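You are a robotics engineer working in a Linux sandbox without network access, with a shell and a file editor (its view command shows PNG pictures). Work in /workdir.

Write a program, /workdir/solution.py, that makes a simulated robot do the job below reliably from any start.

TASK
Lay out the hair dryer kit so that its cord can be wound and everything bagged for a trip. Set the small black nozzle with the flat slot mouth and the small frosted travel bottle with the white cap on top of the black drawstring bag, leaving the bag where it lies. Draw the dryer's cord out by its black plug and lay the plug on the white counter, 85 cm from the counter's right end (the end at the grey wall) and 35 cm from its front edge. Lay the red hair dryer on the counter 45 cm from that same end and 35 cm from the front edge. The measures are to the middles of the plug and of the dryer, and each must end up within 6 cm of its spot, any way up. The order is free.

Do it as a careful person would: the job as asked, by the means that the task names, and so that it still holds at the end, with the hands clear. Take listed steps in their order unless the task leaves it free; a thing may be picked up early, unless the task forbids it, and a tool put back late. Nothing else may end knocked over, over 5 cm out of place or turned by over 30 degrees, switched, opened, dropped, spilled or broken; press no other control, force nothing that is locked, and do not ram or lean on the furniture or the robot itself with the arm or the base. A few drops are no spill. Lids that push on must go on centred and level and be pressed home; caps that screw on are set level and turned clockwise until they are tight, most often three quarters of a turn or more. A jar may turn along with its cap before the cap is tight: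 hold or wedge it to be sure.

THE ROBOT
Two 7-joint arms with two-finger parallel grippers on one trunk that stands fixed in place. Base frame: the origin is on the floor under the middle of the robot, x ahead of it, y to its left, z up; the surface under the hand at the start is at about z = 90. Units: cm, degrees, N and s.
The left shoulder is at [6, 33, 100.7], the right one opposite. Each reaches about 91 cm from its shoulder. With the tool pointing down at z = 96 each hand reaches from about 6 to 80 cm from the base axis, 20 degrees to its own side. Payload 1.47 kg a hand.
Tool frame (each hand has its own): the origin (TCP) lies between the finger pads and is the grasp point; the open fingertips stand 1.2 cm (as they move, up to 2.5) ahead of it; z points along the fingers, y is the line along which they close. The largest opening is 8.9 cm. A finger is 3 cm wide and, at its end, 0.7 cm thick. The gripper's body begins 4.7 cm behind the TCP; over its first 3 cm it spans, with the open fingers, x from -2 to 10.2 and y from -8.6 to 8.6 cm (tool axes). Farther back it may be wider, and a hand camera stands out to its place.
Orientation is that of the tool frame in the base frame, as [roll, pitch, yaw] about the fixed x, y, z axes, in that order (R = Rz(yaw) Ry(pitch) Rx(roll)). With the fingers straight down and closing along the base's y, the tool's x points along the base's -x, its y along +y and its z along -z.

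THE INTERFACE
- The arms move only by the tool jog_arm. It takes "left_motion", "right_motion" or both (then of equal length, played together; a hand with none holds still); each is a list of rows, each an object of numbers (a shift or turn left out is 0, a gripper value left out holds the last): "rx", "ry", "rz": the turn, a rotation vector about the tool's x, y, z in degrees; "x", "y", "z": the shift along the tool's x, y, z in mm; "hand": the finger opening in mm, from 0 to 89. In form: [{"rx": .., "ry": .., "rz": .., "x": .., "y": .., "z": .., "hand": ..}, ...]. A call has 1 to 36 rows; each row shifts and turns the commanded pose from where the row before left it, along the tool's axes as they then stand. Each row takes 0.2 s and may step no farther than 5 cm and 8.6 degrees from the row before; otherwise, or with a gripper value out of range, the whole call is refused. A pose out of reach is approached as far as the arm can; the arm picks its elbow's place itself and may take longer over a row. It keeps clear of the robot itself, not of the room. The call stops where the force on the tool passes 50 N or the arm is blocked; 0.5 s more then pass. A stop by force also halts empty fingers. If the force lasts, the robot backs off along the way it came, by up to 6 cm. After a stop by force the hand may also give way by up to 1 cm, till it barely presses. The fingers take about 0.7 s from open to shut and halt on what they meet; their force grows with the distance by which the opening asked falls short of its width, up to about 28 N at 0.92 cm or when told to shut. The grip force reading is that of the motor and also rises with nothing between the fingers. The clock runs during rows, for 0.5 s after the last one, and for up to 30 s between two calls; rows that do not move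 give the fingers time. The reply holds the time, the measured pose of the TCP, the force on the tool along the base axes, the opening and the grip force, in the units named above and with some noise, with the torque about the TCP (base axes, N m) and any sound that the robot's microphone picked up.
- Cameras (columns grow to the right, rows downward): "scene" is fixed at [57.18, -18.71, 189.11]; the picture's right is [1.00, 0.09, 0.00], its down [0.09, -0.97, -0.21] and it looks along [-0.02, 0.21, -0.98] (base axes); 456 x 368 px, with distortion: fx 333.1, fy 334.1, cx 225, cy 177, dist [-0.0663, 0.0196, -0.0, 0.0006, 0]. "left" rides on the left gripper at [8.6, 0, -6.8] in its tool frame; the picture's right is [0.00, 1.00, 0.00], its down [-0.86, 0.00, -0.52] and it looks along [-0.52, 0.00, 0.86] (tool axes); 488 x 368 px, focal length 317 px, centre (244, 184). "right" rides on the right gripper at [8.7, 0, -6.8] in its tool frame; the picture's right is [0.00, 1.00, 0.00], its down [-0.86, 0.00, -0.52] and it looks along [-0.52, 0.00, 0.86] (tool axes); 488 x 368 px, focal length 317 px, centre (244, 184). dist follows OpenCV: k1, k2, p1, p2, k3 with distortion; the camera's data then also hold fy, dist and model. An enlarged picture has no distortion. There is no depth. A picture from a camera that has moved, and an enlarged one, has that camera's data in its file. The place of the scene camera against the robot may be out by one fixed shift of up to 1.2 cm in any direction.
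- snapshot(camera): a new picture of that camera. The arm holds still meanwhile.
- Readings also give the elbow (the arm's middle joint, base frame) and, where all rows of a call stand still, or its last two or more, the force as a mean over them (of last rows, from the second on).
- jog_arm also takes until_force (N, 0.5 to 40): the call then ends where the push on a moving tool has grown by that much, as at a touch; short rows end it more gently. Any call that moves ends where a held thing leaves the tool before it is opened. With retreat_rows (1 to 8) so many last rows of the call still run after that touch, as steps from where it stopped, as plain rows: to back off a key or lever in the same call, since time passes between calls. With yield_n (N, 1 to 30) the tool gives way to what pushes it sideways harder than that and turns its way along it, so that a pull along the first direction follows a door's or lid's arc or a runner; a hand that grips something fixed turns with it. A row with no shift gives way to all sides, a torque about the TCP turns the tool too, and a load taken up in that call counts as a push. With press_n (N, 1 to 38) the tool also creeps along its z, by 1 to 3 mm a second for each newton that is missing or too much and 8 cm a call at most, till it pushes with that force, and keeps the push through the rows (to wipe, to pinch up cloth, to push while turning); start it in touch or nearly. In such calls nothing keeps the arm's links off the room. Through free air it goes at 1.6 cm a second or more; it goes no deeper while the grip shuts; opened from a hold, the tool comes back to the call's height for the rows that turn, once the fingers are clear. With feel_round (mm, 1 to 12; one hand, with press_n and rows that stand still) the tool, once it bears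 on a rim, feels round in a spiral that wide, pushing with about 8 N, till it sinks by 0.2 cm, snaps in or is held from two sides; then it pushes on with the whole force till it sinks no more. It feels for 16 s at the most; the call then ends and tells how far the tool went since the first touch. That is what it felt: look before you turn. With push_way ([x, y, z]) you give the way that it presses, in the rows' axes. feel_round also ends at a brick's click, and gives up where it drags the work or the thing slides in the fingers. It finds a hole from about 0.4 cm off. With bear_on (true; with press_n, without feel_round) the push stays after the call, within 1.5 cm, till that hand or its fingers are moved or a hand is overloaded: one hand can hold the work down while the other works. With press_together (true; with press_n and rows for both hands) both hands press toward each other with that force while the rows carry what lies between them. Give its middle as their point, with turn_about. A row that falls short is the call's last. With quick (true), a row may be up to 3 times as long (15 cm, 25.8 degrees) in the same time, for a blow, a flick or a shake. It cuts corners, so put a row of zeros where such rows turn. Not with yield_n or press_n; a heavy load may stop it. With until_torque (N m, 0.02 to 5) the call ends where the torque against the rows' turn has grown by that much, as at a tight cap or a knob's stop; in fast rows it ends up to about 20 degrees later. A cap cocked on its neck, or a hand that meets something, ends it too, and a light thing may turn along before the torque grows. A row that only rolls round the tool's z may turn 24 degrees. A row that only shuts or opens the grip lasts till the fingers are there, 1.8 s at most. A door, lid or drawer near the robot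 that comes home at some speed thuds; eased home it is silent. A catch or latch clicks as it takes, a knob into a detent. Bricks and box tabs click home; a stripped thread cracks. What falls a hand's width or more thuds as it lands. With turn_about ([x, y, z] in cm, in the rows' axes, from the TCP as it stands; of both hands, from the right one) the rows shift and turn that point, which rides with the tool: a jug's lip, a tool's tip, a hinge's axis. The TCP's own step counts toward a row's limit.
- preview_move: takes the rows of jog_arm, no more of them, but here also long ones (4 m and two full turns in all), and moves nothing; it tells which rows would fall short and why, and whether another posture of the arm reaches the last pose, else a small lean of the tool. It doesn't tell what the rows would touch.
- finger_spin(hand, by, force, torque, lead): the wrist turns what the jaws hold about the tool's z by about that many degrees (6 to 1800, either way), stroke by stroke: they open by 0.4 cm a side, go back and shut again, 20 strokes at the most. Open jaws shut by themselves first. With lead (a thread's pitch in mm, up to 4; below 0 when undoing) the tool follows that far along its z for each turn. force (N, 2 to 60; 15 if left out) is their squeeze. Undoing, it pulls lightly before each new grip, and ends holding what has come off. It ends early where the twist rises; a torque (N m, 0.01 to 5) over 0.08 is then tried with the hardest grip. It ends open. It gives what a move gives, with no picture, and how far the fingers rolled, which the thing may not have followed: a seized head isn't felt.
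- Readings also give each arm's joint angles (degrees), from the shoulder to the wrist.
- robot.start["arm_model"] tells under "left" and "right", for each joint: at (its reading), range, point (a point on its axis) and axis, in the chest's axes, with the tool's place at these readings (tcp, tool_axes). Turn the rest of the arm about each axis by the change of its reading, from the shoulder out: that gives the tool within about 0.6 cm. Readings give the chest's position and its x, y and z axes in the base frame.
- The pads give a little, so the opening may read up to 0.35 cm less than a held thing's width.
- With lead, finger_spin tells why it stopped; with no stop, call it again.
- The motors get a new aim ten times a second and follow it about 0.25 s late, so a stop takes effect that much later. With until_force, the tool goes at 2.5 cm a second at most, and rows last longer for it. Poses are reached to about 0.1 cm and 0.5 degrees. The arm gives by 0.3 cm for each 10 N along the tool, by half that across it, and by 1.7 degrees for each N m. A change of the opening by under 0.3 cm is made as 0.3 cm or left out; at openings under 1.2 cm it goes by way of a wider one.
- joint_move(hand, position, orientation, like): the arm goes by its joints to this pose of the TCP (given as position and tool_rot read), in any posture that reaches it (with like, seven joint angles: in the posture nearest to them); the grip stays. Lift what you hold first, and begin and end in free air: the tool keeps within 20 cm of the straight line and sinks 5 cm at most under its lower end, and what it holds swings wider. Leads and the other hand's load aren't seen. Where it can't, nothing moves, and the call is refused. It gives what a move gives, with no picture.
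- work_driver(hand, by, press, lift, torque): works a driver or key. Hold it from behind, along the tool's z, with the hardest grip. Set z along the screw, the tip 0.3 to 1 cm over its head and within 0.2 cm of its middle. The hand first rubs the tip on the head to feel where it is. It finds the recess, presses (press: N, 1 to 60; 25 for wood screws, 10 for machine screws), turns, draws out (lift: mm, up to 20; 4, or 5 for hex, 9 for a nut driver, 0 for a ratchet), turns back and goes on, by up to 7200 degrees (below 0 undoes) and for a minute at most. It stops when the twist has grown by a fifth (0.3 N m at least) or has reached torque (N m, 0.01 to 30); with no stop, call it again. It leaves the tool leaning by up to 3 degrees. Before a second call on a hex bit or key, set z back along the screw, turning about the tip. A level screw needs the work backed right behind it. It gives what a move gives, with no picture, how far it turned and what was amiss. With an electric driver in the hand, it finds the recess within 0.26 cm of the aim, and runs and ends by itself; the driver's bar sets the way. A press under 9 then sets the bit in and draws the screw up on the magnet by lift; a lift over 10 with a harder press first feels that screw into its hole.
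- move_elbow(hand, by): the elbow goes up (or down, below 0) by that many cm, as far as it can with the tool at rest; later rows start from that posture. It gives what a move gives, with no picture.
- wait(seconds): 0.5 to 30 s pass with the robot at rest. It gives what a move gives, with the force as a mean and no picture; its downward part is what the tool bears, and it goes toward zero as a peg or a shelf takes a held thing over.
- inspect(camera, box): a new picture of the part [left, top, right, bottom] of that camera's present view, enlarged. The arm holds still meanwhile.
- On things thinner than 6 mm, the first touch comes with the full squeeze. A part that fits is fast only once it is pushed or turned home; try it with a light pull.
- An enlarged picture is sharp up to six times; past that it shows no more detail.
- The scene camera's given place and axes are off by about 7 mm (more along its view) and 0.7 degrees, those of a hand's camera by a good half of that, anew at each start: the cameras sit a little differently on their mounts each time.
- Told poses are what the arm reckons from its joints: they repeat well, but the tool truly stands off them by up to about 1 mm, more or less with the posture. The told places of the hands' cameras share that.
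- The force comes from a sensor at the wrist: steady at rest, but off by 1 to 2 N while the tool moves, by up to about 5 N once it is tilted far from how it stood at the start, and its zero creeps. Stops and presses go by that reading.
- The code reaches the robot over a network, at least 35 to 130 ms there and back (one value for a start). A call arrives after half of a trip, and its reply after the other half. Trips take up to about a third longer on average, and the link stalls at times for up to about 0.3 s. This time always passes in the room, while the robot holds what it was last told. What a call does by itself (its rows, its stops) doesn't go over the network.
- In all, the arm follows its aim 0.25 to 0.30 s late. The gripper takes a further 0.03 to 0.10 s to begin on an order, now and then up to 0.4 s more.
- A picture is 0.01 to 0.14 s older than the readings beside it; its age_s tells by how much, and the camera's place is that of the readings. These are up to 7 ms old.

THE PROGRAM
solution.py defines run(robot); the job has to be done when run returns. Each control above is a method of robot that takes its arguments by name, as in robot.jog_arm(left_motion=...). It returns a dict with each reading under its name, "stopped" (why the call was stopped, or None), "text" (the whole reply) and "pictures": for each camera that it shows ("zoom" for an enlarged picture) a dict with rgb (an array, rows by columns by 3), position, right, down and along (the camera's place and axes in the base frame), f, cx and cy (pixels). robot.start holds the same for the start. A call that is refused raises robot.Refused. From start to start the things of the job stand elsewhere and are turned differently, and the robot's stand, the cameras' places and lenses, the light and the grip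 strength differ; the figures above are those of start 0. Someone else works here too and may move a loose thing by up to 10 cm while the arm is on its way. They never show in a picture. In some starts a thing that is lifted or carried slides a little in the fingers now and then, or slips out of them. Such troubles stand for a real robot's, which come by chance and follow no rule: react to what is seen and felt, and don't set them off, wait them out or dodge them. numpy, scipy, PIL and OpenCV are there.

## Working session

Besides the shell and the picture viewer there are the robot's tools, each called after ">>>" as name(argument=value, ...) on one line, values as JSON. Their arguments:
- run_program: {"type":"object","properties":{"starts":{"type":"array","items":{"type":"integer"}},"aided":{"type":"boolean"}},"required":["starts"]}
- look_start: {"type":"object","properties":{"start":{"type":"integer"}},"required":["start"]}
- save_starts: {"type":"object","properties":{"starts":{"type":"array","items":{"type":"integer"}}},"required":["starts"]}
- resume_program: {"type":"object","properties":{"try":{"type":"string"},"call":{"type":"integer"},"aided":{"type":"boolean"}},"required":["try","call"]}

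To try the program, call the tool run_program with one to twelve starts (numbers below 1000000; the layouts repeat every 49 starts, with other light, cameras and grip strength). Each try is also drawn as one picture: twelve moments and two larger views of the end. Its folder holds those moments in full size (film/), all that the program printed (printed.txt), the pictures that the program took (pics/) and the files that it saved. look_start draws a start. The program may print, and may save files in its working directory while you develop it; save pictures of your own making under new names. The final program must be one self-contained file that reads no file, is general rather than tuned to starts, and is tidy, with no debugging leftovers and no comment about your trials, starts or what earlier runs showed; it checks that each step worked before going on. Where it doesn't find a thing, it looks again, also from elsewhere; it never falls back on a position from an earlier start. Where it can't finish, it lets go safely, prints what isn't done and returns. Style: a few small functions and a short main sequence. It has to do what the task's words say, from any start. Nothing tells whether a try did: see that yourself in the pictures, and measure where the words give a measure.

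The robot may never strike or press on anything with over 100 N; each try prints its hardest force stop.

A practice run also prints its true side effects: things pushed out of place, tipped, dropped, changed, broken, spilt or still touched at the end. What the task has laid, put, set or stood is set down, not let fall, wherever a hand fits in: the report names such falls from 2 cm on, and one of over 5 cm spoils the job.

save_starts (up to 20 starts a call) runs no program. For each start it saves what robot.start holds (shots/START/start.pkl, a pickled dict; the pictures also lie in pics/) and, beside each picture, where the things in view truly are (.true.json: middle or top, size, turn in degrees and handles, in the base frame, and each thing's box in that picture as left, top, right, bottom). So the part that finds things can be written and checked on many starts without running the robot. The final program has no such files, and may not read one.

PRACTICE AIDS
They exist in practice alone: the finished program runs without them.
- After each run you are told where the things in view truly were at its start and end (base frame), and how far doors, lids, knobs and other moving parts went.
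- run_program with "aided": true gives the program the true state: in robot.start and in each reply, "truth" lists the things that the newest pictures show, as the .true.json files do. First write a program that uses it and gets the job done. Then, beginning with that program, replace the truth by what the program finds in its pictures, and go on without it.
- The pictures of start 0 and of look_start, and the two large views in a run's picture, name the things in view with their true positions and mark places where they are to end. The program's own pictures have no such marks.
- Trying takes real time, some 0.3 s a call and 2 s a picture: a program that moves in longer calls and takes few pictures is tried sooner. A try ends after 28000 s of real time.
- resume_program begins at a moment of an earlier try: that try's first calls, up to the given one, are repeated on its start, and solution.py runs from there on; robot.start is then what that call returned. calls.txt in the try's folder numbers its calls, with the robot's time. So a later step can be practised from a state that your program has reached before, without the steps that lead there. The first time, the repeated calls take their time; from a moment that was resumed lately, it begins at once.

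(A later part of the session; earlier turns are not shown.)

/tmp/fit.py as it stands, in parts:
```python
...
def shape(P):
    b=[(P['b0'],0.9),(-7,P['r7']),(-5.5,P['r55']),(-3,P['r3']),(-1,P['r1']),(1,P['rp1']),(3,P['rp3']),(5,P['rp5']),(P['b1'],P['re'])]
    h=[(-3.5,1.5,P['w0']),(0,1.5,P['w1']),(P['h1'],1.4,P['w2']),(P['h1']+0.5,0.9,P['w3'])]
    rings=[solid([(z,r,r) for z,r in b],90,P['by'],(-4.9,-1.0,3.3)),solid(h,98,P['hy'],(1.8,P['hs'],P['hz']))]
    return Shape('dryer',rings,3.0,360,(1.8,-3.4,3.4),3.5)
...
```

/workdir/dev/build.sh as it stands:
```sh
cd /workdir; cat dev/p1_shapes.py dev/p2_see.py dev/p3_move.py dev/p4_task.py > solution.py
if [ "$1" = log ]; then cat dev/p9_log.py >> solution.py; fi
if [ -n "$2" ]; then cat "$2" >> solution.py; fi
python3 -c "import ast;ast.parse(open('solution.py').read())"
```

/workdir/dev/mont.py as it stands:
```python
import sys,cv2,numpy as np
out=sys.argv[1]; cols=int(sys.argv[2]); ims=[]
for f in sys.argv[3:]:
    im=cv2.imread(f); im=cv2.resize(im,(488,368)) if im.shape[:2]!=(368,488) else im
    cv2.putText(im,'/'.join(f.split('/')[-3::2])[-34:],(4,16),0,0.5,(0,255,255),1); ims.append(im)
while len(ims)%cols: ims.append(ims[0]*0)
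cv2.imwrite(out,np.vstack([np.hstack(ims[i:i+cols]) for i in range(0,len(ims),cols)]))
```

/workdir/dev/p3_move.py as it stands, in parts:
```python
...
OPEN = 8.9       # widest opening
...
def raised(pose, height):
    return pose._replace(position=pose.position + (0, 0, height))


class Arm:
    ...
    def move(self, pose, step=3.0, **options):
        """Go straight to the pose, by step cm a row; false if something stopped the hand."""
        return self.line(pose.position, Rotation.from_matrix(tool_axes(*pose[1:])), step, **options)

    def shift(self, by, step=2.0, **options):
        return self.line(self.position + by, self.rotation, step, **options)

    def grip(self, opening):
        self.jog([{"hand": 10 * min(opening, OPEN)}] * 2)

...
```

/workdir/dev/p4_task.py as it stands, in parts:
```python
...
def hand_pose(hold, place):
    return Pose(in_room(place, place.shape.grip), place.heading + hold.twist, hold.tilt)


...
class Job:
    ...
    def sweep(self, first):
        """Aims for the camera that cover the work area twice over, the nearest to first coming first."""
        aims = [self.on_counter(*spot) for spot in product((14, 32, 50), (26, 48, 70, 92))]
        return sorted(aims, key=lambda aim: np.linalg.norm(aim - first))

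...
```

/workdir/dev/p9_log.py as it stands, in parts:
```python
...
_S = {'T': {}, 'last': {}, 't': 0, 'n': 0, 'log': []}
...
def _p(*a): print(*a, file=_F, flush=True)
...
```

>>> run_program(starts=[24,26,27,28,30,34,36,37,38,39,40,42], aided=true)

```text
start 24: the program ran to its end; ended at 257 s after 171 calls; force stops 0; side effects: none; picture: runs/022_start24/film.png
truly, at the start (base frame, cm): concentrator nozzle middle [57.8, 0.3, 92.8], turned 27.0 degrees; drawstring bag middle [75.2, -4.8, 91.2], its own corners [[63.8, 11.1, 90.1], [72.9, -16.5, 91.5], [75.8, -17.0, 92.0], [82.2, 10.0, 94.6]], 58% lying open; travel bottle middle [52.7, 11.1, 95.1], turned 41.0 degrees; hair dryer plug middle [27.6, 1.0, 90.9], turned 92.0 degrees; white counter top [49.0, 6.0, 90.0], turned -90.0 degrees; hair dryer middle [50.0, -28.6, 92.1], turned 130.0 degrees; lid middle [52.7, 11.1, 99.8], turned 41.0 degrees; hair dryer cord middle [34.1, -16.6, 90.5]; hair dryer switch middle [52.0, -25.1, 94.2], slid to 0.0 (shut 0.0, open 2.2)
truly, at the end (base frame, cm): concentrator nozzle middle [70.6, -0.5, 93.0], turned 59.0 degrees; drawstring bag middle [75.2, -4.8, 91.2], its own corners [[63.8, 11.0, 90.2], [72.9, -16.5, 91.5], [75.8, -17.0, 92.0], [82.4, 10.0, 94.6]], 58% lying open; travel bottle middle [77.8, -0.6, 95.3], turned 42.0 degrees; hair dryer plug middle [50.8, 25.6, 90.9], turned 60.0 degrees; white counter top [49.0, 6.0, 90.0], turned -90.0 degrees; hair dryer middle [50.5, -15.1, 92.1], turned 118.0 degrees
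truly, parts that move: hair dryer switch slides from 0 (shut) to 22 (open) mm: 0 at the start, 0 to 0 on the way, 0 at the end; fan wheel turns from 0 (shut) to 360 (open) degrees: 0 at the start, 0 to 2.4 on the way, 2.4 at the end
The kit is laid out.

start 26: the program ran to its end; ended at 276 s after 173 calls; force stops 0; side effects: none; picture: runs/022_start26/film.png
truly, at the start (base frame, cm): concentrator nozzle middle [45.8, 22.1, 92.8], turned 158.0 degrees; drawstring bag middle [80.2, 0.2, 91.2], its own corners [[68.8, 16.1, 90.1], [77.9, -11.5, 91.5], [80.8, -12.0, 92.0], [87.2, 15.0, 94.6]], 58% lying open; travel bottle middle [51.1, 10.6, 95.1], turned -46.0 degrees; hair dryer plug middle [32.6, 6.0, 90.9], turned 92.0 degrees; white counter top [54.0, 11.0, 90.0], turned -90.0 degrees; hair dryer middle [55.0, -23.6, 92.1], turned 130.0 degrees; lid middle [51.1, 10.6, 99.8], turned -46.0 degrees; hair dryer cord middle [39.1, -11.6, 90.5]; hair dryer switch middle [57.0, -20.1, 94.2], slid to 0.0 (shut 0.0, open 2.2)
truly, at the end (base frame, cm): concentrator nozzle middle [75.3, 4.3, 93.0], turned 108.0 degrees; drawstring bag middle [80.2, 0.2, 91.2], its own corners [[68.8, 16.0, 90.2], [77.9, -11.5, 91.5], [80.8, -12.0, 92.0], [87.2, 15.0, 94.5]], 58% lying open; travel bottle middle [82.4, 4.5, 95.3], turned -41.0 degrees; hair dryer plug middle [55.2, 31.5, 90.9], turned 59.0 degrees; white counter top [54.0, 11.0, 90.0], turned -90.0 degrees; hair dryer middle [54.7, -9.5, 92.1], turned 117.0 degrees
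truly, parts that move: hair dryer switch slides from 0 (shut) to 22 (open) mm: 0 at the start, 0 to 0 on the way, 0 at the end; fan wheel turns from 0 (shut) to 360 (open) degrees: 0 at the start, 0 to 0.2 on the way, 0.2 at the end; outlet switch turns from -12 (shut) to 12 (open) degrees: -12 at the start, -12 to -12 on the way, -12 at the end
The kit is laid out.

start 27: the program ran to its end; ended at 273 s after 173 calls; force stops 0; side effects: none; picture: runs/022_start27/film.png
truly, at the start (base frame, cm): concentrator nozzle middle [43.8, 15.6, 92.8], turned -62.0 degrees; drawstring bag middle [80.2, 0.2, 91.2], its own corners [[68.8, 16.1, 90.1], [77.9, -11.5, 91.5], [80.8, -12.0, 92.0], [87.2, 15.0, 94.6]], 58% lying open; travel bottle middle [52.2, 23.9, 95.1], turned -1.0 degrees; hair dryer plug middle [32.6, 6.0, 90.9], turned 92.0 degrees; white counter top [54.0, 11.0, 90.0], turned -90.0 degrees; hair dryer middle [55.0, -23.6, 92.1], turned 130.0 degrees; lid middle [52.2, 23.9, 99.8], turned -1.0 degrees; hair dryer cord middle [39.1, -11.6, 90.5]; hair dryer switch middle [57.0, -20.1, 94.2], slid to 0.0 (shut 0.0, open 2.2)
truly, at the end (base frame, cm): concentrator nozzle middle [75.2, 4.5, 93.0], turned -79.0 degrees; drawstring bag middle [80.2, 0.2, 91.2], its own corners [[68.8, 16.0, 90.2], [77.9, -11.5, 91.5], [80.8, -12.0, 92.0], [87.4, 15.0, 94.5]], 58% lying open; travel bottle middle [82.5, 4.5, 95.3], turned 3.0 degrees; hair dryer plug middle [55.1, 31.3, 90.9], turned 59.0 degrees; white counter top [54.0, 11.0, 90.0], turned -90.0 degrees; hair dryer middle [55.1, -9.2, 92.1], turned 118.0 degrees
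truly, parts that move: hair dryer switch slides from 0 (shut) to 22 (open) mm: 0 at the start, 0 to 0 on the way, 0 at the end; fan wheel turns from 0 (shut) to 360 (open) degrees: 0 at the start, 0 to 0.8 on the way, 0.8 at the end
The kit is laid out.

start 28: the program ran to its end; ended at 282 s after 171 calls; force stops 0; side effects: none; picture: runs/022_start28/film.png
truly, at the start (base frame, cm): concentrator nozzle middle [56.9, 14.3, 92.8], turned -160.0 degrees; drawstring bag middle [75.2, -4.8, 91.2], its own corners [[63.8, 11.1, 90.1], [72.9, -16.5, 91.5], [75.8, -17.0, 92.0], [82.2, 10.0, 94.6]], 58% lying open; travel bottle middle [34.1, 7.0, 95.1], turned 101.0 degrees; hair dryer plug middle [27.6, 1.0, 90.9], turned 92.0 degrees; white counter top [49.0, 6.0, 90.0], turned -90.0 degrees; hair dryer middle [50.0, -28.6, 92.1], turned 130.0 degrees; lid middle [34.1, 7.0, 99.8], turned 101.0 degrees; hair dryer cord middle [34.1, -16.6, 90.5]; hair dryer switch middle [52.0, -25.1, 94.2], slid to 0.0 (shut 0.0, open 2.2)
truly, at the end (base frame, cm): concentrator nozzle middle [70.8, -0.5, 93.0], turned -120.0 degrees; drawstring bag middle [75.2, -4.8, 91.2], its own corners [[63.8, 11.0, 90.2], [72.9, -16.5, 91.5], [75.8, -17.0, 92.0], [82.3, 10.0, 94.5]], 58% lying open; travel bottle middle [77.6, -0.8, 95.3], turned 102.0 degrees; hair dryer plug middle [50.3, 25.9, 90.9], turned 62.0 degrees; white counter top [49.0, 6.0, 90.0], turned -90.0 degrees; hair dryer middle [50.2, -15.0, 92.2], turned 118.0 degrees
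truly, parts that move: hair dryer switch slides from 0 (shut) to 22 (open) mm: 0 at the start, 0 to 0 on the way, 0 at the end; fan wheel turns from 0 (shut) to 360 (open) degrees: 0 at the start, -0.1 to 0 on the way, -0.1 at the end
The kit is laid out.

start 30: the program ran to its end; ended at 290 s after 183 calls; force stops 0; side effects: none; picture: runs/022_start30/film.png
truly, at the start (base frame, cm): concentrator nozzle middle [58.3, 16.1, 92.8], turned 43.0 degrees; drawstring bag middle [75.2, 0.2, 91.2], its own corners [[63.8, 16.1, 90.1], [72.9, -11.5, 91.5], [75.8, -12.0, 92.0], [82.2, 15.0, 94.6]], 58% lying open; travel bottle middle [42.4, 28.6, 95.1], turned 163.0 degrees; hair dryer plug middle [27.6, 6.0, 90.9], turned 92.0 degrees; white counter top [49.0, 11.0, 90.0], turned -90.0 degrees; hair dryer middle [50.0, -23.6, 92.1], turned 130.0 degrees; lid middle [42.4, 28.6, 99.8], turned 163.0 degrees; hair dryer cord middle [34.1, -11.6, 90.5]; hair dryer switch middle [52.0, -20.1, 94.2], slid to 0.0 (shut 0.0, open 2.2)
truly, at the end (base frame, cm): concentrator nozzle middle [71.1, 4.7, 93.1], turned 63.0 degrees; drawstring bag middle [75.2, 0.2, 91.2], its own corners [[63.8, 16.1, 90.1], [72.9, -11.5, 91.5], [75.8, -12.0, 92.0], [82.3, 15.0, 94.6]], 58% lying open; travel bottle middle [78.0, 4.5, 95.3], turned 163.0 degrees; hair dryer plug middle [50.5, 31.2, 90.9], turned 60.0 degrees; white counter top [49.0, 11.0, 90.0], turned -90.0 degrees; hair dryer middle [50.1, -9.5, 92.1], turned 117.0 degrees; hair dryer cord middle [41.3, 11.5, 90.7]
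truly, parts that move: hair dryer switch slides from 0 (shut) to 22 (open) mm: 0 at the start, 0 to 0 on the way, 0 at the end; fan wheel turns from 0 (shut) to 360 (open) degrees: 0 at the start, 0 to 0.6 on the way, 0.6 at the end
The kit is laid out.

start 34: the program ran to its end; ended at 262 s after 171 calls; force stops 0; side effects: none; picture: runs/022_start34/film.png
truly, at the start (base frame, cm): concentrator nozzle middle [57.6, 6.9, 92.8], turned 12.0 degrees; drawstring bag middle [80.2, 0.2, 91.2], its own corners [[68.8, 16.1, 90.1], [77.9, -11.5, 91.5], [80.8, -12.0, 92.0], [87.2, 15.0, 94.6]], 58% lying open; travel bottle middle [46.1, 14.6, 95.1], turned 118.0 degrees; hair dryer plug middle [32.6, 6.0, 90.9], turned 92.0 degrees; white counter top [54.0, 11.0, 90.0], turned -90.0 degrees; hair dryer middle [55.0, -23.6, 92.1], turned 130.0 degrees; hair dryer cord middle [39.1, -11.6, 90.5]; lid middle [46.1, 14.6, 99.8], turned 118.0 degrees; hair dryer switch middle [57.0, -20.1, 94.2], slid to 0.0 (shut 0.0, open 2.2)
truly, at the end (base frame, cm): concentrator nozzle middle [76.1, 4.6, 93.0], turned 73.0 degrees; drawstring bag middle [80.2, 0.2, 91.2], its own corners [[68.8, 16.0, 90.2], [77.9, -11.4, 91.5], [80.8, -11.9, 92.0], [87.4, 15.0, 94.6]], 58% lying open; travel bottle middle [82.9, 4.4, 95.3], turned 117.0 degrees; hair dryer plug middle [55.1, 31.0, 90.9], turned 63.0 degrees; white counter top [54.0, 11.0, 90.0], turned -90.0 degrees; hair dryer middle [55.1, -9.7, 92.2], turned 116.0 degrees
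truly, parts that move: hair dryer switch slides from 0 (shut) to 22 (open) mm: 0 at the start, 0 to 0 on the way, 0 at the end; fan wheel turns from 0 (shut) to 360 (open) degrees: 0 at the start, 0 to 0.3 on the way, 0.3 at the end
The kit is laid out.

start 36: the program ran to its end; ended at 261 s after 169 calls; force stops 0; side effects: none; picture: runs/022_start36/film.png
truly, at the start (base frame, cm): concentrator nozzle middle [59.0, 2.8, 92.8], turned 47.0 degrees; drawstring bag middle [75.2, 0.2, 91.2], its own corners [[63.8, 16.1, 90.1], [72.9, -11.4, 91.5], [75.8, -11.9, 92.0], [82.2, 15.0, 94.6]], 58% lying open; travel bottle middle [46.9, 26.8, 95.1], turned -33.0 degrees; hair dryer plug middle [27.6, 6.0, 90.9], turned 92.0 degrees; white counter top [49.0, 11.0, 90.0], turned -90.0 degrees; hair dryer middle [50.0, -23.6, 92.1], turned 130.0 degrees; hair dryer cord middle [34.1, -11.6, 90.5]; lid middle [46.9, 26.8, 99.8], turned -33.0 degrees; hair dryer switch middle [52.0, -20.1, 94.2], slid to 0.0 (shut 0.0, open 2.2)
truly, at the end (base frame, cm): concentrator nozzle middle [70.4, 4.4, 93.0], turned 66.0 degrees; drawstring bag middle [75.2, 0.2, 91.2], its own corners [[63.8, 16.1, 90.2], [72.9, -11.4, 91.5], [75.8, -11.9, 92.0], [82.2, 15.0, 94.5]], 58% lying open; travel bottle middle [77.3, 4.2, 95.3], turned -30.0 degrees; hair dryer plug middle [50.3, 30.5, 90.9], turned 57.0 degrees; white counter top [49.0, 11.0, 90.0], turned -90.0 degrees; hair dryer middle [50.2, -10.2, 92.2], turned 119.0 degrees
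truly, parts that move: hair dryer switch slides from 0 (shut) to 22 (open) mm: 0 at the start, 0 to 0 on the way, 0 at the end; fan wheel turns from 0 (shut) to 360 (open) degrees: 0 at the start, 0 to 0.3 on the way, 0.3 at the end
The kit is laid out.

start 37: the program ran to its end; ended at 251 s after 171 calls; force stops 0; side effects: none; picture: runs/022_start37/film.png
truly, at the start (base frame, cm): concentrator nozzle middle [43.8, 12.7, 92.8], turned 100.0 degrees; drawstring bag middle [80.2, 0.2, 91.2], its own corners [[68.8, 16.1, 90.1], [77.9, -11.4, 91.5], [80.8, -11.9, 92.0], [87.2, 15.0, 94.6]], 58% lying open; travel bottle middle [41.7, 28.9, 95.1], turned -63.0 degrees; hair dryer plug middle [32.6, 6.0, 90.9], turned 92.0 degrees; white counter top [54.0, 11.0, 90.0], turned -90.0 degrees; hair dryer middle [55.0, -23.6, 92.1], turned 130.0 degrees; lid middle [41.7, 28.9, 99.8], turned -62.0 degrees; hair dryer cord middle [39.1, -11.6, 90.5]; hair dryer switch middle [57.0, -20.1, 94.2], slid to 0.0 (shut 0.0, open 2.2)
truly, at the end (base frame, cm): concentrator nozzle middle [75.7, 4.8, 93.0], turned 76.0 degrees; drawstring bag middle [80.2, 0.2, 91.2], its own corners [[68.8, 16.1, 90.2], [77.9, -11.4, 91.5], [80.8, -11.9, 92.0], [87.4, 15.0, 94.6]], 58% lying open; travel bottle middle [82.6, 4.7, 95.3], turned -44.0 degrees; hair dryer plug middle [55.1, 31.4, 90.9], turned 61.0 degrees; white counter top [54.0, 11.0, 90.0], turned -90.0 degrees; hair dryer middle [55.0, -9.4, 92.1], turned 118.0 degrees
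truly, parts that move: hair dryer switch slides from 0 (shut) to 22 (open) mm: 0 at the start, 0 to 0 on the way, 0 at the end; fan wheel turns from 0 (shut) to 360 (open) degrees: 0 at the start, 0 to 1 on the way, 1 at the end
The kit is laid out.

start 38: the program ran to its end; ended at 262 s after 171 calls; force stops 0; side effects: none; picture: runs/022_start38/film.png
truly, at the start (base frame, cm): concentrator nozzle middle [43.5, 19.6, 92.8], turned -59.0 degrees; drawstring bag middle [75.2, 0.2, 91.2], its own corners [[63.8, 16.1, 90.1], [72.9, -11.5, 91.5], [75.8, -12.0, 92.0], [82.2, 15.0, 94.6]], 58% lying open; travel bottle middle [52.4, 19.1, 95.1], turned 76.0 degrees; hair dryer plug middle [27.6, 6.0, 90.9], turned 92.0 degrees; white counter top [49.0, 11.0, 90.0], turned -90.0 degrees; hair dryer middle [50.0, -23.6, 92.1], turned 130.0 degrees; hair dryer cord middle [34.1, -11.6, 90.5]; hair dryer switch middle [52.0, -20.1, 94.2], slid to 0.0 (shut 0.0, open 2.2); lid middle [52.4, 19.1, 99.8], turned 76.0 degrees
truly, at the end (base frame, cm): concentrator nozzle middle [70.9, 4.3, 93.0], turned -71.0 degrees; drawstring bag middle [75.2, 0.2, 91.2], its own corners [[63.8, 16.1, 90.2], [72.9, -11.5, 91.5], [75.8, -12.0, 92.0], [82.2, 15.0, 94.6]], 58% lying open; travel bottle middle [77.3, 4.5, 95.3], turned 76.0 degrees; hair dryer plug middle [49.8, 30.9, 90.9], turned 61.0 degrees; white counter top [49.0, 11.0, 90.0], turned -90.0 degrees; hair dryer middle [49.8, -9.9, 92.2], turned 117.0 degrees
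truly, parts that move: hair dryer switch slides from 0 (shut) to 22 (open) mm: 0 at the start, 0 to 0 on the way, 0 at the end; fan wheel turns from 0 (shut) to 360 (open) degrees: 0 at the start, -0.1 to 0 on the way, -0.1 at the end
The kit is laid out.

start 39: the program ran to its end; ended at 260 s after 173 calls; force stops 0; side effects: none; picture: runs/022_start39/film.png
truly, at the start (base frame, cm): concentrator nozzle middle [53.7, -11.0, 92.8], turned 80.0 degrees; drawstring bag middle [75.2, -4.8, 91.2], its own corners [[63.8, 11.1, 90.1], [72.9, -16.5, 91.5], [75.8, -17.0, 92.0], [82.2, 10.0, 94.6]], 58% lying open; travel bottle middle [40.2, 4.5, 95.1], turned -168.0 degrees; hair dryer plug middle [27.6, 1.0, 90.9], turned 92.0 degrees; white counter top [49.0, 6.0, 90.0], turned -90.0 degrees; hair dryer middle [50.0, -28.6, 92.1], turned 130.0 degrees; lid middle [40.2, 4.5, 99.8], turned -168.0 degrees; hair dryer cord middle [34.1, -16.6, 90.5]; hair dryer switch middle [52.0, -25.1, 94.2], slid to 0.0 (shut 0.0, open 2.2)
truly, at the end (base frame, cm): concentrator nozzle middle [71.0, -0.4, 93.0], turned 70.0 degrees; drawstring bag middle [75.2, -4.8, 91.2], its own corners [[63.8, 11.0, 90.2], [72.9, -16.5, 91.5], [75.8, -17.0, 92.0], [82.3, 10.0, 94.6]], 58% lying open; travel bottle middle [77.6, -0.5, 95.3], turned -169.0 degrees; hair dryer plug middle [50.4, 25.5, 90.9], turned 61.0 degrees; white counter top [49.0, 6.0, 90.0], turned -90.0 degrees; hair dryer middle [50.0, -15.4, 92.2], turned 118.0 degrees
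truly, parts that move: hair dryer switch slides from 0 (shut) to 22 (open) mm: 0 at the start, 0 to 0 on the way, 0 at the end; fan wheel turns from 0 (shut) to 360 (open) degrees: 0 at the start, -0.1 to 0 on the way, -0.1 at the end
The kit is laid out.

start 40: the program ran to its end; ended at 266 s after 171 calls; force stops 0; side effects: none; picture: runs/022_start40/film.png
truly, at the start (base frame, cm): concentrator nozzle middle [56.3, 11.7, 92.8], turned -174.0 degrees; drawstring bag middle [75.2, 0.2, 91.2], its own corners [[63.8, 16.1, 90.1], [72.9, -11.4, 91.5], [75.8, -11.9, 92.0], [82.2, 15.0, 94.6]], 58% lying open; travel bottle middle [37.3, 20.5, 95.1], turned 115.0 degrees; hair dryer plug middle [27.6, 6.0, 90.9], turned 92.0 degrees; white counter top [49.0, 11.0, 90.0], turned -90.0 degrees; hair dryer middle [50.0, -23.6, 92.1], turned 130.0 degrees; lid middle [37.3, 20.5, 99.8], turned 115.0 degrees; hair dryer cord middle [34.1, -11.6, 90.5]; hair dryer switch middle [52.0, -20.1, 94.2], slid to 0.0 (shut 0.0, open 2.2); fan wheel middle [56.4, -24.5, 93.9], turned to 0.0 degrees (shut 0.0, open 360.0)
truly, at the end (base frame, cm): concentrator nozzle middle [71.0, 4.4, 93.0], turned 109.0 degrees; drawstring bag middle [75.2, 0.2, 91.2], its own corners [[63.8, 16.1, 90.2], [72.9, -11.4, 91.5], [75.8, -11.9, 92.0], [82.3, 15.0, 94.5]], 58% lying open; travel bottle middle [77.7, 4.5, 95.3], turned 132.0 degrees; hair dryer plug middle [49.5, 31.2, 90.9], turned 58.0 degrees; white counter top [49.0, 11.0, 90.0], turned -90.0 degrees; hair dryer middle [49.8, -9.7, 92.2], turned 120.0 degrees
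truly, parts that move: hair dryer switch slides from 0 (shut) to 22 (open) mm: 0 at the start, 0 to 0 on the way, 0 at the end; fan wheel turns from 0 (shut) to 360 (open) degrees: 0 at the start, -0.1 to 0 on the way, -0.1 at the end
The kit is laid out.

start 42: the program ran to its end; ended at 277 s after 175 calls; force stops 0; side effects: none; picture: runs/022_start42/film.png
truly, at the start (base frame, cm): concentrator nozzle middle [57.2, 1.7, 92.8], turned -145.0 degrees; drawstring bag middle [75.2, -4.8, 91.2], its own corners [[63.8, 11.1, 90.1], [72.9, -16.4, 91.5], [75.8, -16.9, 92.0], [82.2, 10.0, 94.6]], 58% lying open; travel bottle middle [26.5, 10.6, 95.1], turned -10.0 degrees; hair dryer plug middle [27.6, 1.0, 90.9], turned 92.0 degrees; white counter top [49.0, 6.0, 90.0], turned -90.0 degrees; hair dryer middle [50.0, -28.6, 92.1], turned 130.0 degrees; lid middle [26.5, 10.6, 99.8], turned -10.0 degrees; hair dryer cord middle [34.1, -16.6, 90.5]; hair dryer switch middle [52.0, -25.1, 94.2], slid to 0.0 (shut 0.0, open 2.2)
truly, at the end (base frame, cm): concentrator nozzle middle [69.9, 0.0, 93.0], turned -122.0 degrees; drawstring bag middle [75.2, -4.8, 91.2], its own corners [[63.8, 11.1, 90.2], [72.9, -16.4, 91.5], [75.8, -16.9, 92.0], [82.2, 10.0, 94.6]], 58% lying open; travel bottle middle [77.0, -0.6, 95.3], turned -38.0 degrees; hair dryer plug middle [50.2, 26.0, 90.9], turned 62.0 degrees; white counter top [49.0, 6.0, 90.0], turned -90.0 degrees; hair dryer middle [50.2, -14.7, 92.1], turned 117.0 degrees
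truly, parts that move: hair dryer switch slides from 0 (shut) to 22 (open) mm: 0 at the start, 0 to 0 on the way, 0 at the end; fan wheel turns from 0 (shut) to 360 (open) degrees: 0 at the start, -0.3 to 0 on the way, -0.3 at the end
The kit is laid out.
```

```bash
cd /workdir && python3 dev/brief.py 022
```

```text
===== 022_start24 171 257.1 s joint_move counter [15.4, -60.0] 0.0 | p4.12 c4.12 b[77.8,-0.6,97.6]42/0 rel97.2 b[77.8,-0.6,95.3]42/0 | p6.32 c6.32 n[70.6,-0.4,95.3]60/0 rel95.1 n[70.6,-0.5,93.0]59/2 | p3.56 c3.56 d[50.7,-15.2,94.6]117/98 p[26.3,3.0,90.8]126/93 touch95.8 touch93.93 touch93.74 rel93.7 d[50.6,-15.1,92.4]116/98 | p3.36 c3.36 p[50.5,25.0,93.3]65/93 touch92.8 touch92.8 touch92.8 rel92.8 p[50.8,25.6,90.9]60/93
 cpu 47 lowest {'dryer': 1.45, 'nozzle': 1.31, 'bottle': 1.63, 'plug': 1.18}
===== 022_start26 173 276.4 s joint_move counter [19.8, -54.6] 0.0 | p4.12 c4.09 b[82.4,4.5,97.7]-41/0 rel97.2 b[82.4,4.5,95.3]-41/1 | p6.32 c6.32 n[75.3,4.3,95.3]108/1 rel95.1 n[75.3,4.3,93.0]108/2 | p3.56 c3.53 d[54.8,-9.6,94.7]116/98 p[30.9,9.0,90.9]122/93 touch93.63 touch93.58 touch93.6 rel93.6 d[54.8,-9.6,92.4]117/98 | p3.35 c3.35 p[54.7,30.5,93.3]66/98 touch92.73 touch92.73 touch92.73 rel92.7 p[55.2,31.5,90.9]59/93
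 cpu 50 lowest {'dryer': 1.52, 'nozzle': 1.25, 'bottle': 1.67, 'plug': 1.2}
===== 022_start27 173 273.2 s joint_move counter [20.5, -54.5] 0.5 | p4.12 c4.07 b[82.6,4.4,97.7]3/0 rel97.1 b[82.5,4.5,95.3]3/0 | p6.33 c6.23 n[75.2,4.4,95.1]-78/3 rel95.1 n[75.2,4.5,93.0]-79/1 | p3.56 c3.56 d[55.2,-9.4,94.5]118/98 p[30.9,8.3,90.9]126/93 touch95.66 touch93.57 touch93.54 rel93.5 d[55.2,-9.3,92.3]117/98 | p3.36 c3.36 p[54.9,30.7,93.3]65/98 touch92.82 touch92.82 touch92.82 rel92.8 p[55.1,31.3,90.9]59/93
 cpu 48 lowest {'dryer': 1.53, 'nozzle': 1.29, 'bottle': 1.47, 'plug': 1.16}
===== 022_start28 171 282.0 s joint_move counter [15.2, -59.8] 0.0 | p4.12 c4.12 b[77.4,-0.7,97.6]102/0 rel97.1 b[77.6,-0.8,95.3]102/0 | p6.32 c6.32 n[70.8,-0.6,95.2]-120/0 rel95.1 n[70.8,-0.5,93.0]-120/1 | p3.57 c3.57 d[50.2,-14.9,94.6]117/99 p[25.8,3.6,90.9]124/93 rel93.3 d[50.3,-15.0,92.2]118/98 | p3.36 c3.36 p[50.2,25.2,93.3]69/93 touch92.81 touch92.8 touch92.8 rel92.8 p[50.3,25.9,90.9]62/93
 cpu 53 lowest {'dryer': 1.5, 'nozzle': 1.29, 'bottle': 1.48, 'plug': 1.16}
===== 022_start30 183 290.2 s joint_move counter [15.2, -54.6] 0.0 | p4.16 c4.16 b[77.9,4.4,97.5]163/0 rel97.2 b[78.0,4.5,95.3]163/0 | p6.32 c6.32 n[71.4,4.6,95.4]63/0 rel95.0 n[71.1,4.7,93.1]63/3 | p3.56 c3.56 d[50.3,-9.6,94.7]117/98 p[26.1,8.2,90.9]126/93 touch95.72 touch93.53 rel93.4 d[50.2,-9.6,92.3]116/98 | p3.35 c3.35 p[50.1,30.5,93.4]66/93 touch92.78 touch92.78 touch92.78 rel92.8 p[50.5,31.2,90.9]60/93
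 cpu 71 lowest {'dryer': 1.54, 'nozzle': 1.23, 'bottle': 1.62, 'plug': 1.19}
===== 022_start34 171 261.5 s joint_move counter [20.1, -54.8] 0.0 | p4.12 c4.12 b[83.0,4.4,97.6]117/0 rel97.2 b[82.9,4.4,95.3]117/0 | p6.33 c6.33 n[76.1,4.5,95.3]73/1 rel95.0 n[76.1,4.6,93.0]73/3 | p3.55 c3.55 d[55.1,-9.9,94.6]117/98 p[30.9,8.6,90.9]123/93 touch95.74 touch93.52 touch93.53 rel93.5 d[55.1,-9.8,92.3]117/98 | p3.35 c3.35 p[55.0,30.4,93.3]69/93 touch92.8 touch92.8 touch92.8 rel92.8 p[55.1,31.0,90.9]63/93
 cpu 48 lowest {'dryer': 1.47, 'nozzle': 1.29, 'bottle': 1.44, 'plug': 1.17}
===== 022_start36 169 260.9 s joint_move counter [15.2, -55.0] 0.0 | p4.08 c4.04 b[77.1,4.3,97.4]-31/1 touch97.29 rel97.3 b[77.2,4.2,95.3]-30/0 | p6.33 c6.33 n[70.5,4.4,95.3]67/1 rel95.0 n[70.4,4.4,93.0]66/2 | p3.56 c3.56 d[50.3,-10.1,94.6]117/98 p[26.1,8.2,90.8]126/93 rel93.3 d[50.3,-10.2,92.2]118/98 | p3.35 c3.35 p[50.1,30.0,93.2]62/99 touch92.72 touch92.72 touch92.72 rel92.7 p[50.3,30.5,90.9]57/93
 cpu 48 lowest {'dryer': 1.47, 'nozzle': 1.3, 'bottle': 1.46, 'plug': 1.18}
===== 022_start37 171 251.5 s joint_move counter [20.4, -54.6] 0.5 | p4.16 c4.16 b[82.6,4.6,97.5]-43/0 rel97.3 b[82.6,4.7,95.3]-44/0 | p6.32 c6.32 n[75.7,4.7,95.3]77/0 rel95.0 n[75.7,4.8,93.0]76/1 | p3.57 c3.57 d[55.0,-9.4,94.6]118/98 p[30.9,8.3,90.9]126/93 touch93.68 touch93.61 rel93.5 d[55.1,-9.4,92.3]117/98 p[30.5,9.0,90.9]125/93 | p3.36 c3.36 p[54.8,30.6,93.2]68/99 touch92.76 touch92.76 touch92.76 rel92.8 p[55.1,31.4,90.9]61/93
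 cpu 47 lowest {'dryer': 1.48, 'nozzle': 1.29, 'bottle': 1.56, 'plug': 1.18}
===== 022_start38 171 262.2 s joint_move counter [14.7, -54.8] 0.0 | p4.2 c4.2 b[77.3,4.4,97.7]76/1 rel97.2 b[77.3,4.5,95.3]76/0 | p6.32 c6.32 n[71.0,4.3,95.3]-71/1 rel95.1 n[70.9,4.3,93.0]-71/2 | p3.56 c3.56 d[49.7,-9.8,94.6]117/98 p[25.4,9.0,90.8]123/93 rel93.4 d[49.8,-10.0,92.3]118/98 | p3.36 c3.36 p[49.6,30.3,93.4]68/94 touch92.79 touch92.79 touch92.79 rel92.8 p[49.8,30.9,90.9]61/93
 cpu 48 lowest {'dryer': 1.49, 'nozzle': 1.34, 'bottle': 1.69, 'plug': 1.18}
===== 022_start39 173 259.7 s joint_move counter [14.7, -60.0] -0.5 | p4.12 c4.12 b[77.6,-0.5,97.8]-169/1 rel97.2 b[77.6,-0.5,95.3]-169/0 | p6.33 c6.33 n[71.1,-0.4,95.3]70/0 rel95.0 n[71.0,-0.4,93.0]70/2 | p3.55 c3.55 d[50.1,-15.2,94.5]116/99 p[26.2,3.2,90.9]125/93 rel93.4 d[50.1,-15.4,92.3]117/98 | p3.35 c3.35 p[50.4,24.8,93.3]68/98 touch92.77 touch92.77 touch92.77 rel92.8 p[50.4,25.5,90.9]61/93
 cpu 49 lowest {'dryer': 1.47, 'nozzle': 1.32, 'bottle': 1.82, 'plug': 1.17}
===== 022_start40 171 266.4 s joint_move counter [15.1, -54.7] 0.5 | p4.1 c4.1 b[77.6,4.4,97.7]133/1 rel97.2 b[77.7,4.5,95.3]133/0 | p6.31 c6.31 n[71.0,4.4,95.3]109/2 rel95.1 n[71.0,4.4,93.0]109/2 | p3.57 c3.57 d[49.8,-9.5,94.5]118/98 p[25.7,8.5,90.8]126/93 rel93.4 d[49.9,-9.6,92.3]119/98 | p3.34 c3.34 p[49.2,30.6,93.4]63/93 touch92.82 touch92.82 touch92.82 rel92.8 p[49.5,31.2,90.9]58/93
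 cpu 48 lowest {'dryer': 1.51, 'nozzle': 1.2, 'bottle': 1.11, 'plug': 1.17}
===== 022_start42 175 276.9 s joint_move counter [15.5, -59.9] 0.5 | p4.13 c4.03 b[76.8,-0.8,97.6]-37/3 rel97.3 b[77.0,-0.6,95.3]-38/1 | p6.32 c6.32 n[70.0,0.0,95.3]-122/1 rel95.0 n[69.9,0.0,93.0]-122/2 | p3.55 c3.52 d[50.1,-14.7,94.5]117/99 p[26.3,3.7,90.9]125/93 touch93.61 touch93.56 touch93.5 rel93.5 d[50.2,-14.8,92.3]117/98 | p3.36 c3.36 p[49.9,25.3,93.4]68/94 touch92.76 touch92.76 touch92.76 rel92.8 p[50.2,26.0,90.9]62/93
 cpu 52 lowest {'dryer': 1.49, 'nozzle': 1.27, 'bottle': 2.01, 'plug': 1.18}
```

```bash
cd /workdir && cat dev/x2.py; grep -n "see" runs/022_start30/log.txt | head -20 | cut -c1-130; grep -n "bottle" runs/022_start40/log.txt | head -12 | cut -c1-130
```

```text
def _run(robot):
    job = Job(robot)
    job.survey_counter(); job.survey_bag()
    job.find("dryer"); job.find("nozzle")
    on_bag = int(robot.start["left_position"][0] * 100) % 2
    for thing in ("bottle", "nozzle"):
        for k in range(3):
            place = job.find(thing)
            ap = place and job.close_in(place)
            if ap: break
        hold, place, goal = ap
        job.pick(hold, place)
        if on_bag:
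            job.carry(hold, job.route(hold, place, goal)); place = goal
        pose = raised(hand_pose(hold, place), 1.0)
        hold.arm.move(pose, 1.0)
        pose = pose._replace(tilt=pose.tilt - 50)
        hold.arm.move(pose, 2.0)
        hold.arm.grip(OPEN)
        hold.arm.shift((0, 0, 10))
        job.places.pop(thing, None)
        robot.wait(seconds=3)
        job.look_at(place.xy, 44)
        xy = np.array(_S['T'][_NAME[thing]]['centre'][:2])
        _p('toppled', _S['T'][_NAME[thing]])
        for d in (0, 0), (6, 0), (-3, 6), (-3, -6):
            job.look_at(xy + d, 32)
        job.look_at(xy + (0, 10), 44)
        job.look_at(xy, 22)
6:  see @7 h44 r24 dryer NO 0 [49.7, -23.3] 117 score 0.79 err 0.4 dh -1 next 0.57
7:  see @9 h44 r24 dryer NO 0 [49.6, -23.3] 117 score 0.54 err 0.5 dh -1 next 0.37
8:  see @12 h43 dryer nothing
9:  see @14 h43 dryer nothing
10:  see @17 h44 r24 dryer OK 0 [50.0, -23.4] 120 score 1.45 err 0.2 dh 1 next 0.79
11:  see @20 h32 r11 dryer OK 0 [50.0, -23.6] 120 score 1.77 err 0.0 dh 1 next 0.86
12:  see @24 h43 r24 nozzle OK 1 [58.6, 15.9] 132 score 1.41 err 0.4 dh -1 next 0.93
13:  see @27 h31 r11 nozzle OK 0 [58.6, 16.0] 132 score 1.35 err 0.4 dh -1 next 0.70
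15:  see @34 h43 r24 bottle NO 1 [38.8, 28.4] -6 score 0.49 err 3.6 dh -169 next 0.45
16:  see @36 h43 r24 bottle OK 0 [42.8, 28.4] 3 score 2.02 err 0.4 dh 0 next 0.59
17:  see @39 h31 r11 bottle OK 0 [42.8, 28.6] 6 score 1.62 err 0.4 dh 0 next 0.46
19:  see @43 h27 r11 bottle OK 0 [42.6, 28.6] -9 score 2.48 err 0.2 dh 0 next 0.45
20:  see @45 h22 r11 bottle OK 0 [42.4, 28.6] -6 score 2.37 err 0.1 dh 0 next 0.58
27:  see @64 h31 r11 bottle OK 0 [78.1, 4.4] 9 score 2.02 err 0.1 dh 0 next 0.51
29:  see @70 h31 r11 nozzle OK 0 [58.6, 16.0] 132 score 1.35 err 0.4 dh -1 next 0.63
31:  see @74 h25 r11 nozzle OK 0 [58.6, 16.0] 132 score 1.43 err 0.4 dh -1 next 0.74
32:  see @76 h19 r11 nozzle OK 0 [58.6, 16.0] 132 score 1.36 err 0.4 dh -1 next 0.68
39:  see @95 h31 r11 nozzle OK 1 [71.4, 4.8] 153 score 1.23 err 0.3 dh 0 next 0.78
40:  see @100 h32 r11 dryer OK 0 [50.0, -23.6] 120 score 1.77 err 0.0 dh 1 next 0.87
42:  see @104 h26 r11 dryer OK 0 [49.7, -23.6] 117 score 1.85 err 0.3 dh -1 next 0.92
1:   true @3 bottle [37.3, 20.5, 95.1] 115.0 0
11:  see @24 h43 r24 bottle OK 0 [37.3, 20.5] 6 score 1.69 err 0.1 dh 0 next 0.68
12:  see @27 h31 r11 bottle OK 0 [37.3, 20.7] 3 score 1.11 err 0.2 dh 0 next 0.66
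13:plan bottle left tilt 35 az -57 -> [77.5, 4.7] -37 strain 0.3 0.0 clear 10.1 14.2
14:  see @31 h27 r11 bottle OK 0 [37.3, 20.7] -3 score 2.58 err 0.2 dh 0 next 0.60
15:  see @33 h22 r11 bottle OK 0 [37.1, 20.5] 3 score 2.00 err 0.2 dh 0 next 0.72
16:pick @38 bottle True opening 4.1 [37.0, 20.6, 99.6]
18:   true @41 bottle [77.6, 4.4, 97.7] 133.0 1
20:   true @49 bottle [77.7, 4.5, 95.3] 133.0 0
22:  see @52 h31 r11 bottle OK 0 [77.4, 4.5] 3 score 2.20 err 0.3 dh 0 next 0.63
62:  see @153 h31 r11 bottle OK 0 [77.6, 4.5] -3 score 2.25 err 0.1 dh 0 next 0.63
```

```bash
cd /workdir && P=runs/022_start30/pics; ls $P | grep png | head -12 | tr '\n' ' '; ls runs/022_start40/pics | grep png | head -14 | tr '\n' ' '; python3 dev/mont.py /tmp/m.png 3 $(ls $P/*.png | sed -n 6,7p) $(ls $P/*.png | sed -n 10,10p) $(ls runs/022_start40/pics/*.png | sed -n 11,13p)
```

```text
000_left.png 000_right.png 000_scene.png 004_right.png 006_right.png 008_right.png 011_right.png 015_left.png 017_left.png 021_right.png 025_right.png 030_left.png 000_left.png 000_right.png 000_scene.png 004_right.png 006_right.png 008_right.png 012_right.png 017_left.png 021_left.png 024_left.png 027_left.png 029_left.png 033_left.png 038_left.png 
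```

View /tmp/m.png

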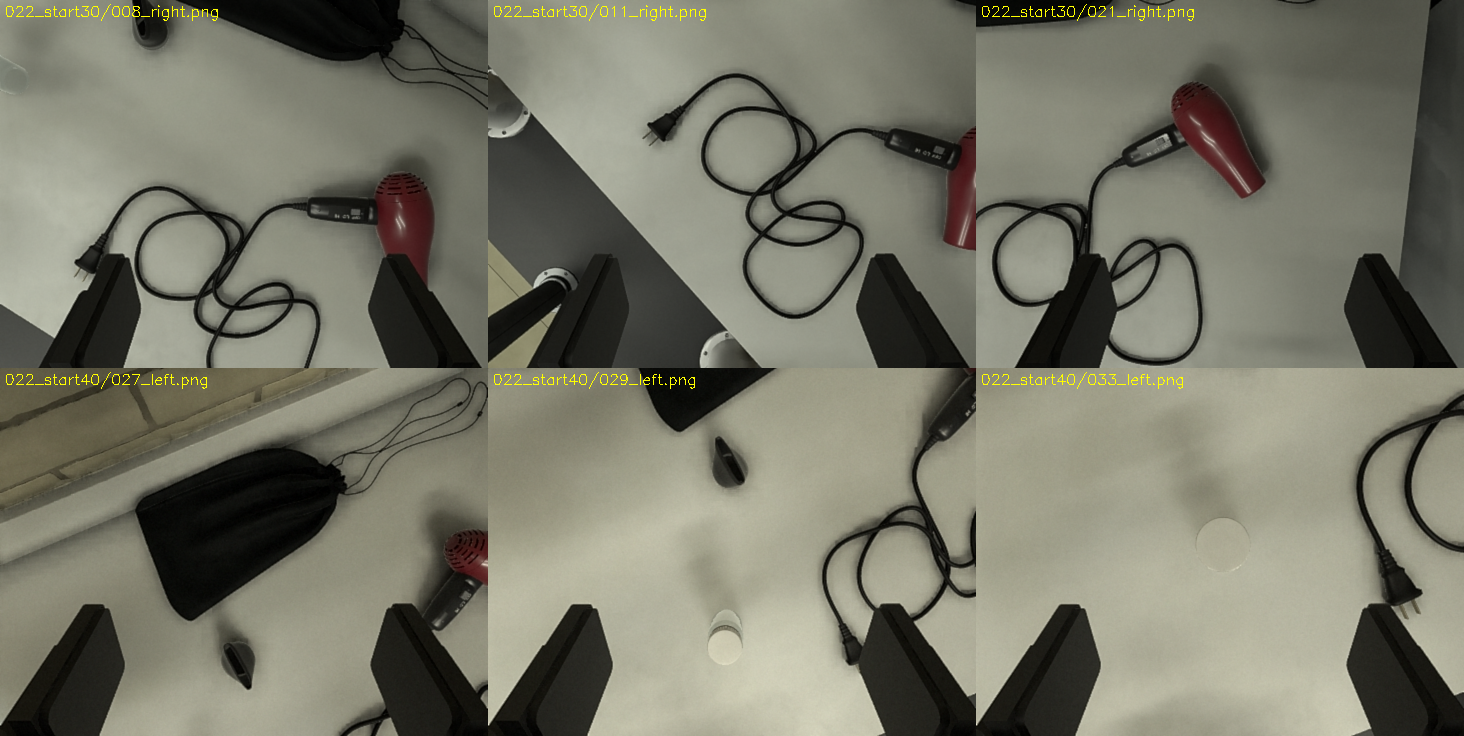

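```bash
cd /workdir && sed -i 's/product((14, 32, 50), (26, 48, 70, 92))/product((14, 32, 50), (22, 44, 66, 88))/' dev/p4_task.py
cat > dev/x3.py <<'E'

# experiment: the bottle is tipped out of the hand part way along its first carry
_carry0 = Job.carry
def _carry(self, hold, place, goal):
    if place.shape.thing == "bottle" and not _S.get('tipped'):
        _S['tipped'] = True
        k = int(self.robot.start["left_position"][0] * 100) % 3
        f = (0.0, 0.5, 1.0)[k]
        part = goal._replace(xy=place.xy + f * (goal.xy - place.xy))
        _p('!! tipping at', f)
        _carry0(self, hold, place, part)
        pose = raised(hand_pose(hold, part), 1.0)
        hold.arm.move(pose, 1.0)
        hold.arm.move(pose._replace(tilt=pose.tilt - 45), 2.0)
        hold.arm.grip(OPEN)
        hold.arm.shift((0, 0, 10))
        return
    return _carry0(self, hold, place, goal)
Job.carry = _carry
E
sh dev/build.sh log dev/x3.py
```

```text
(no output)
```

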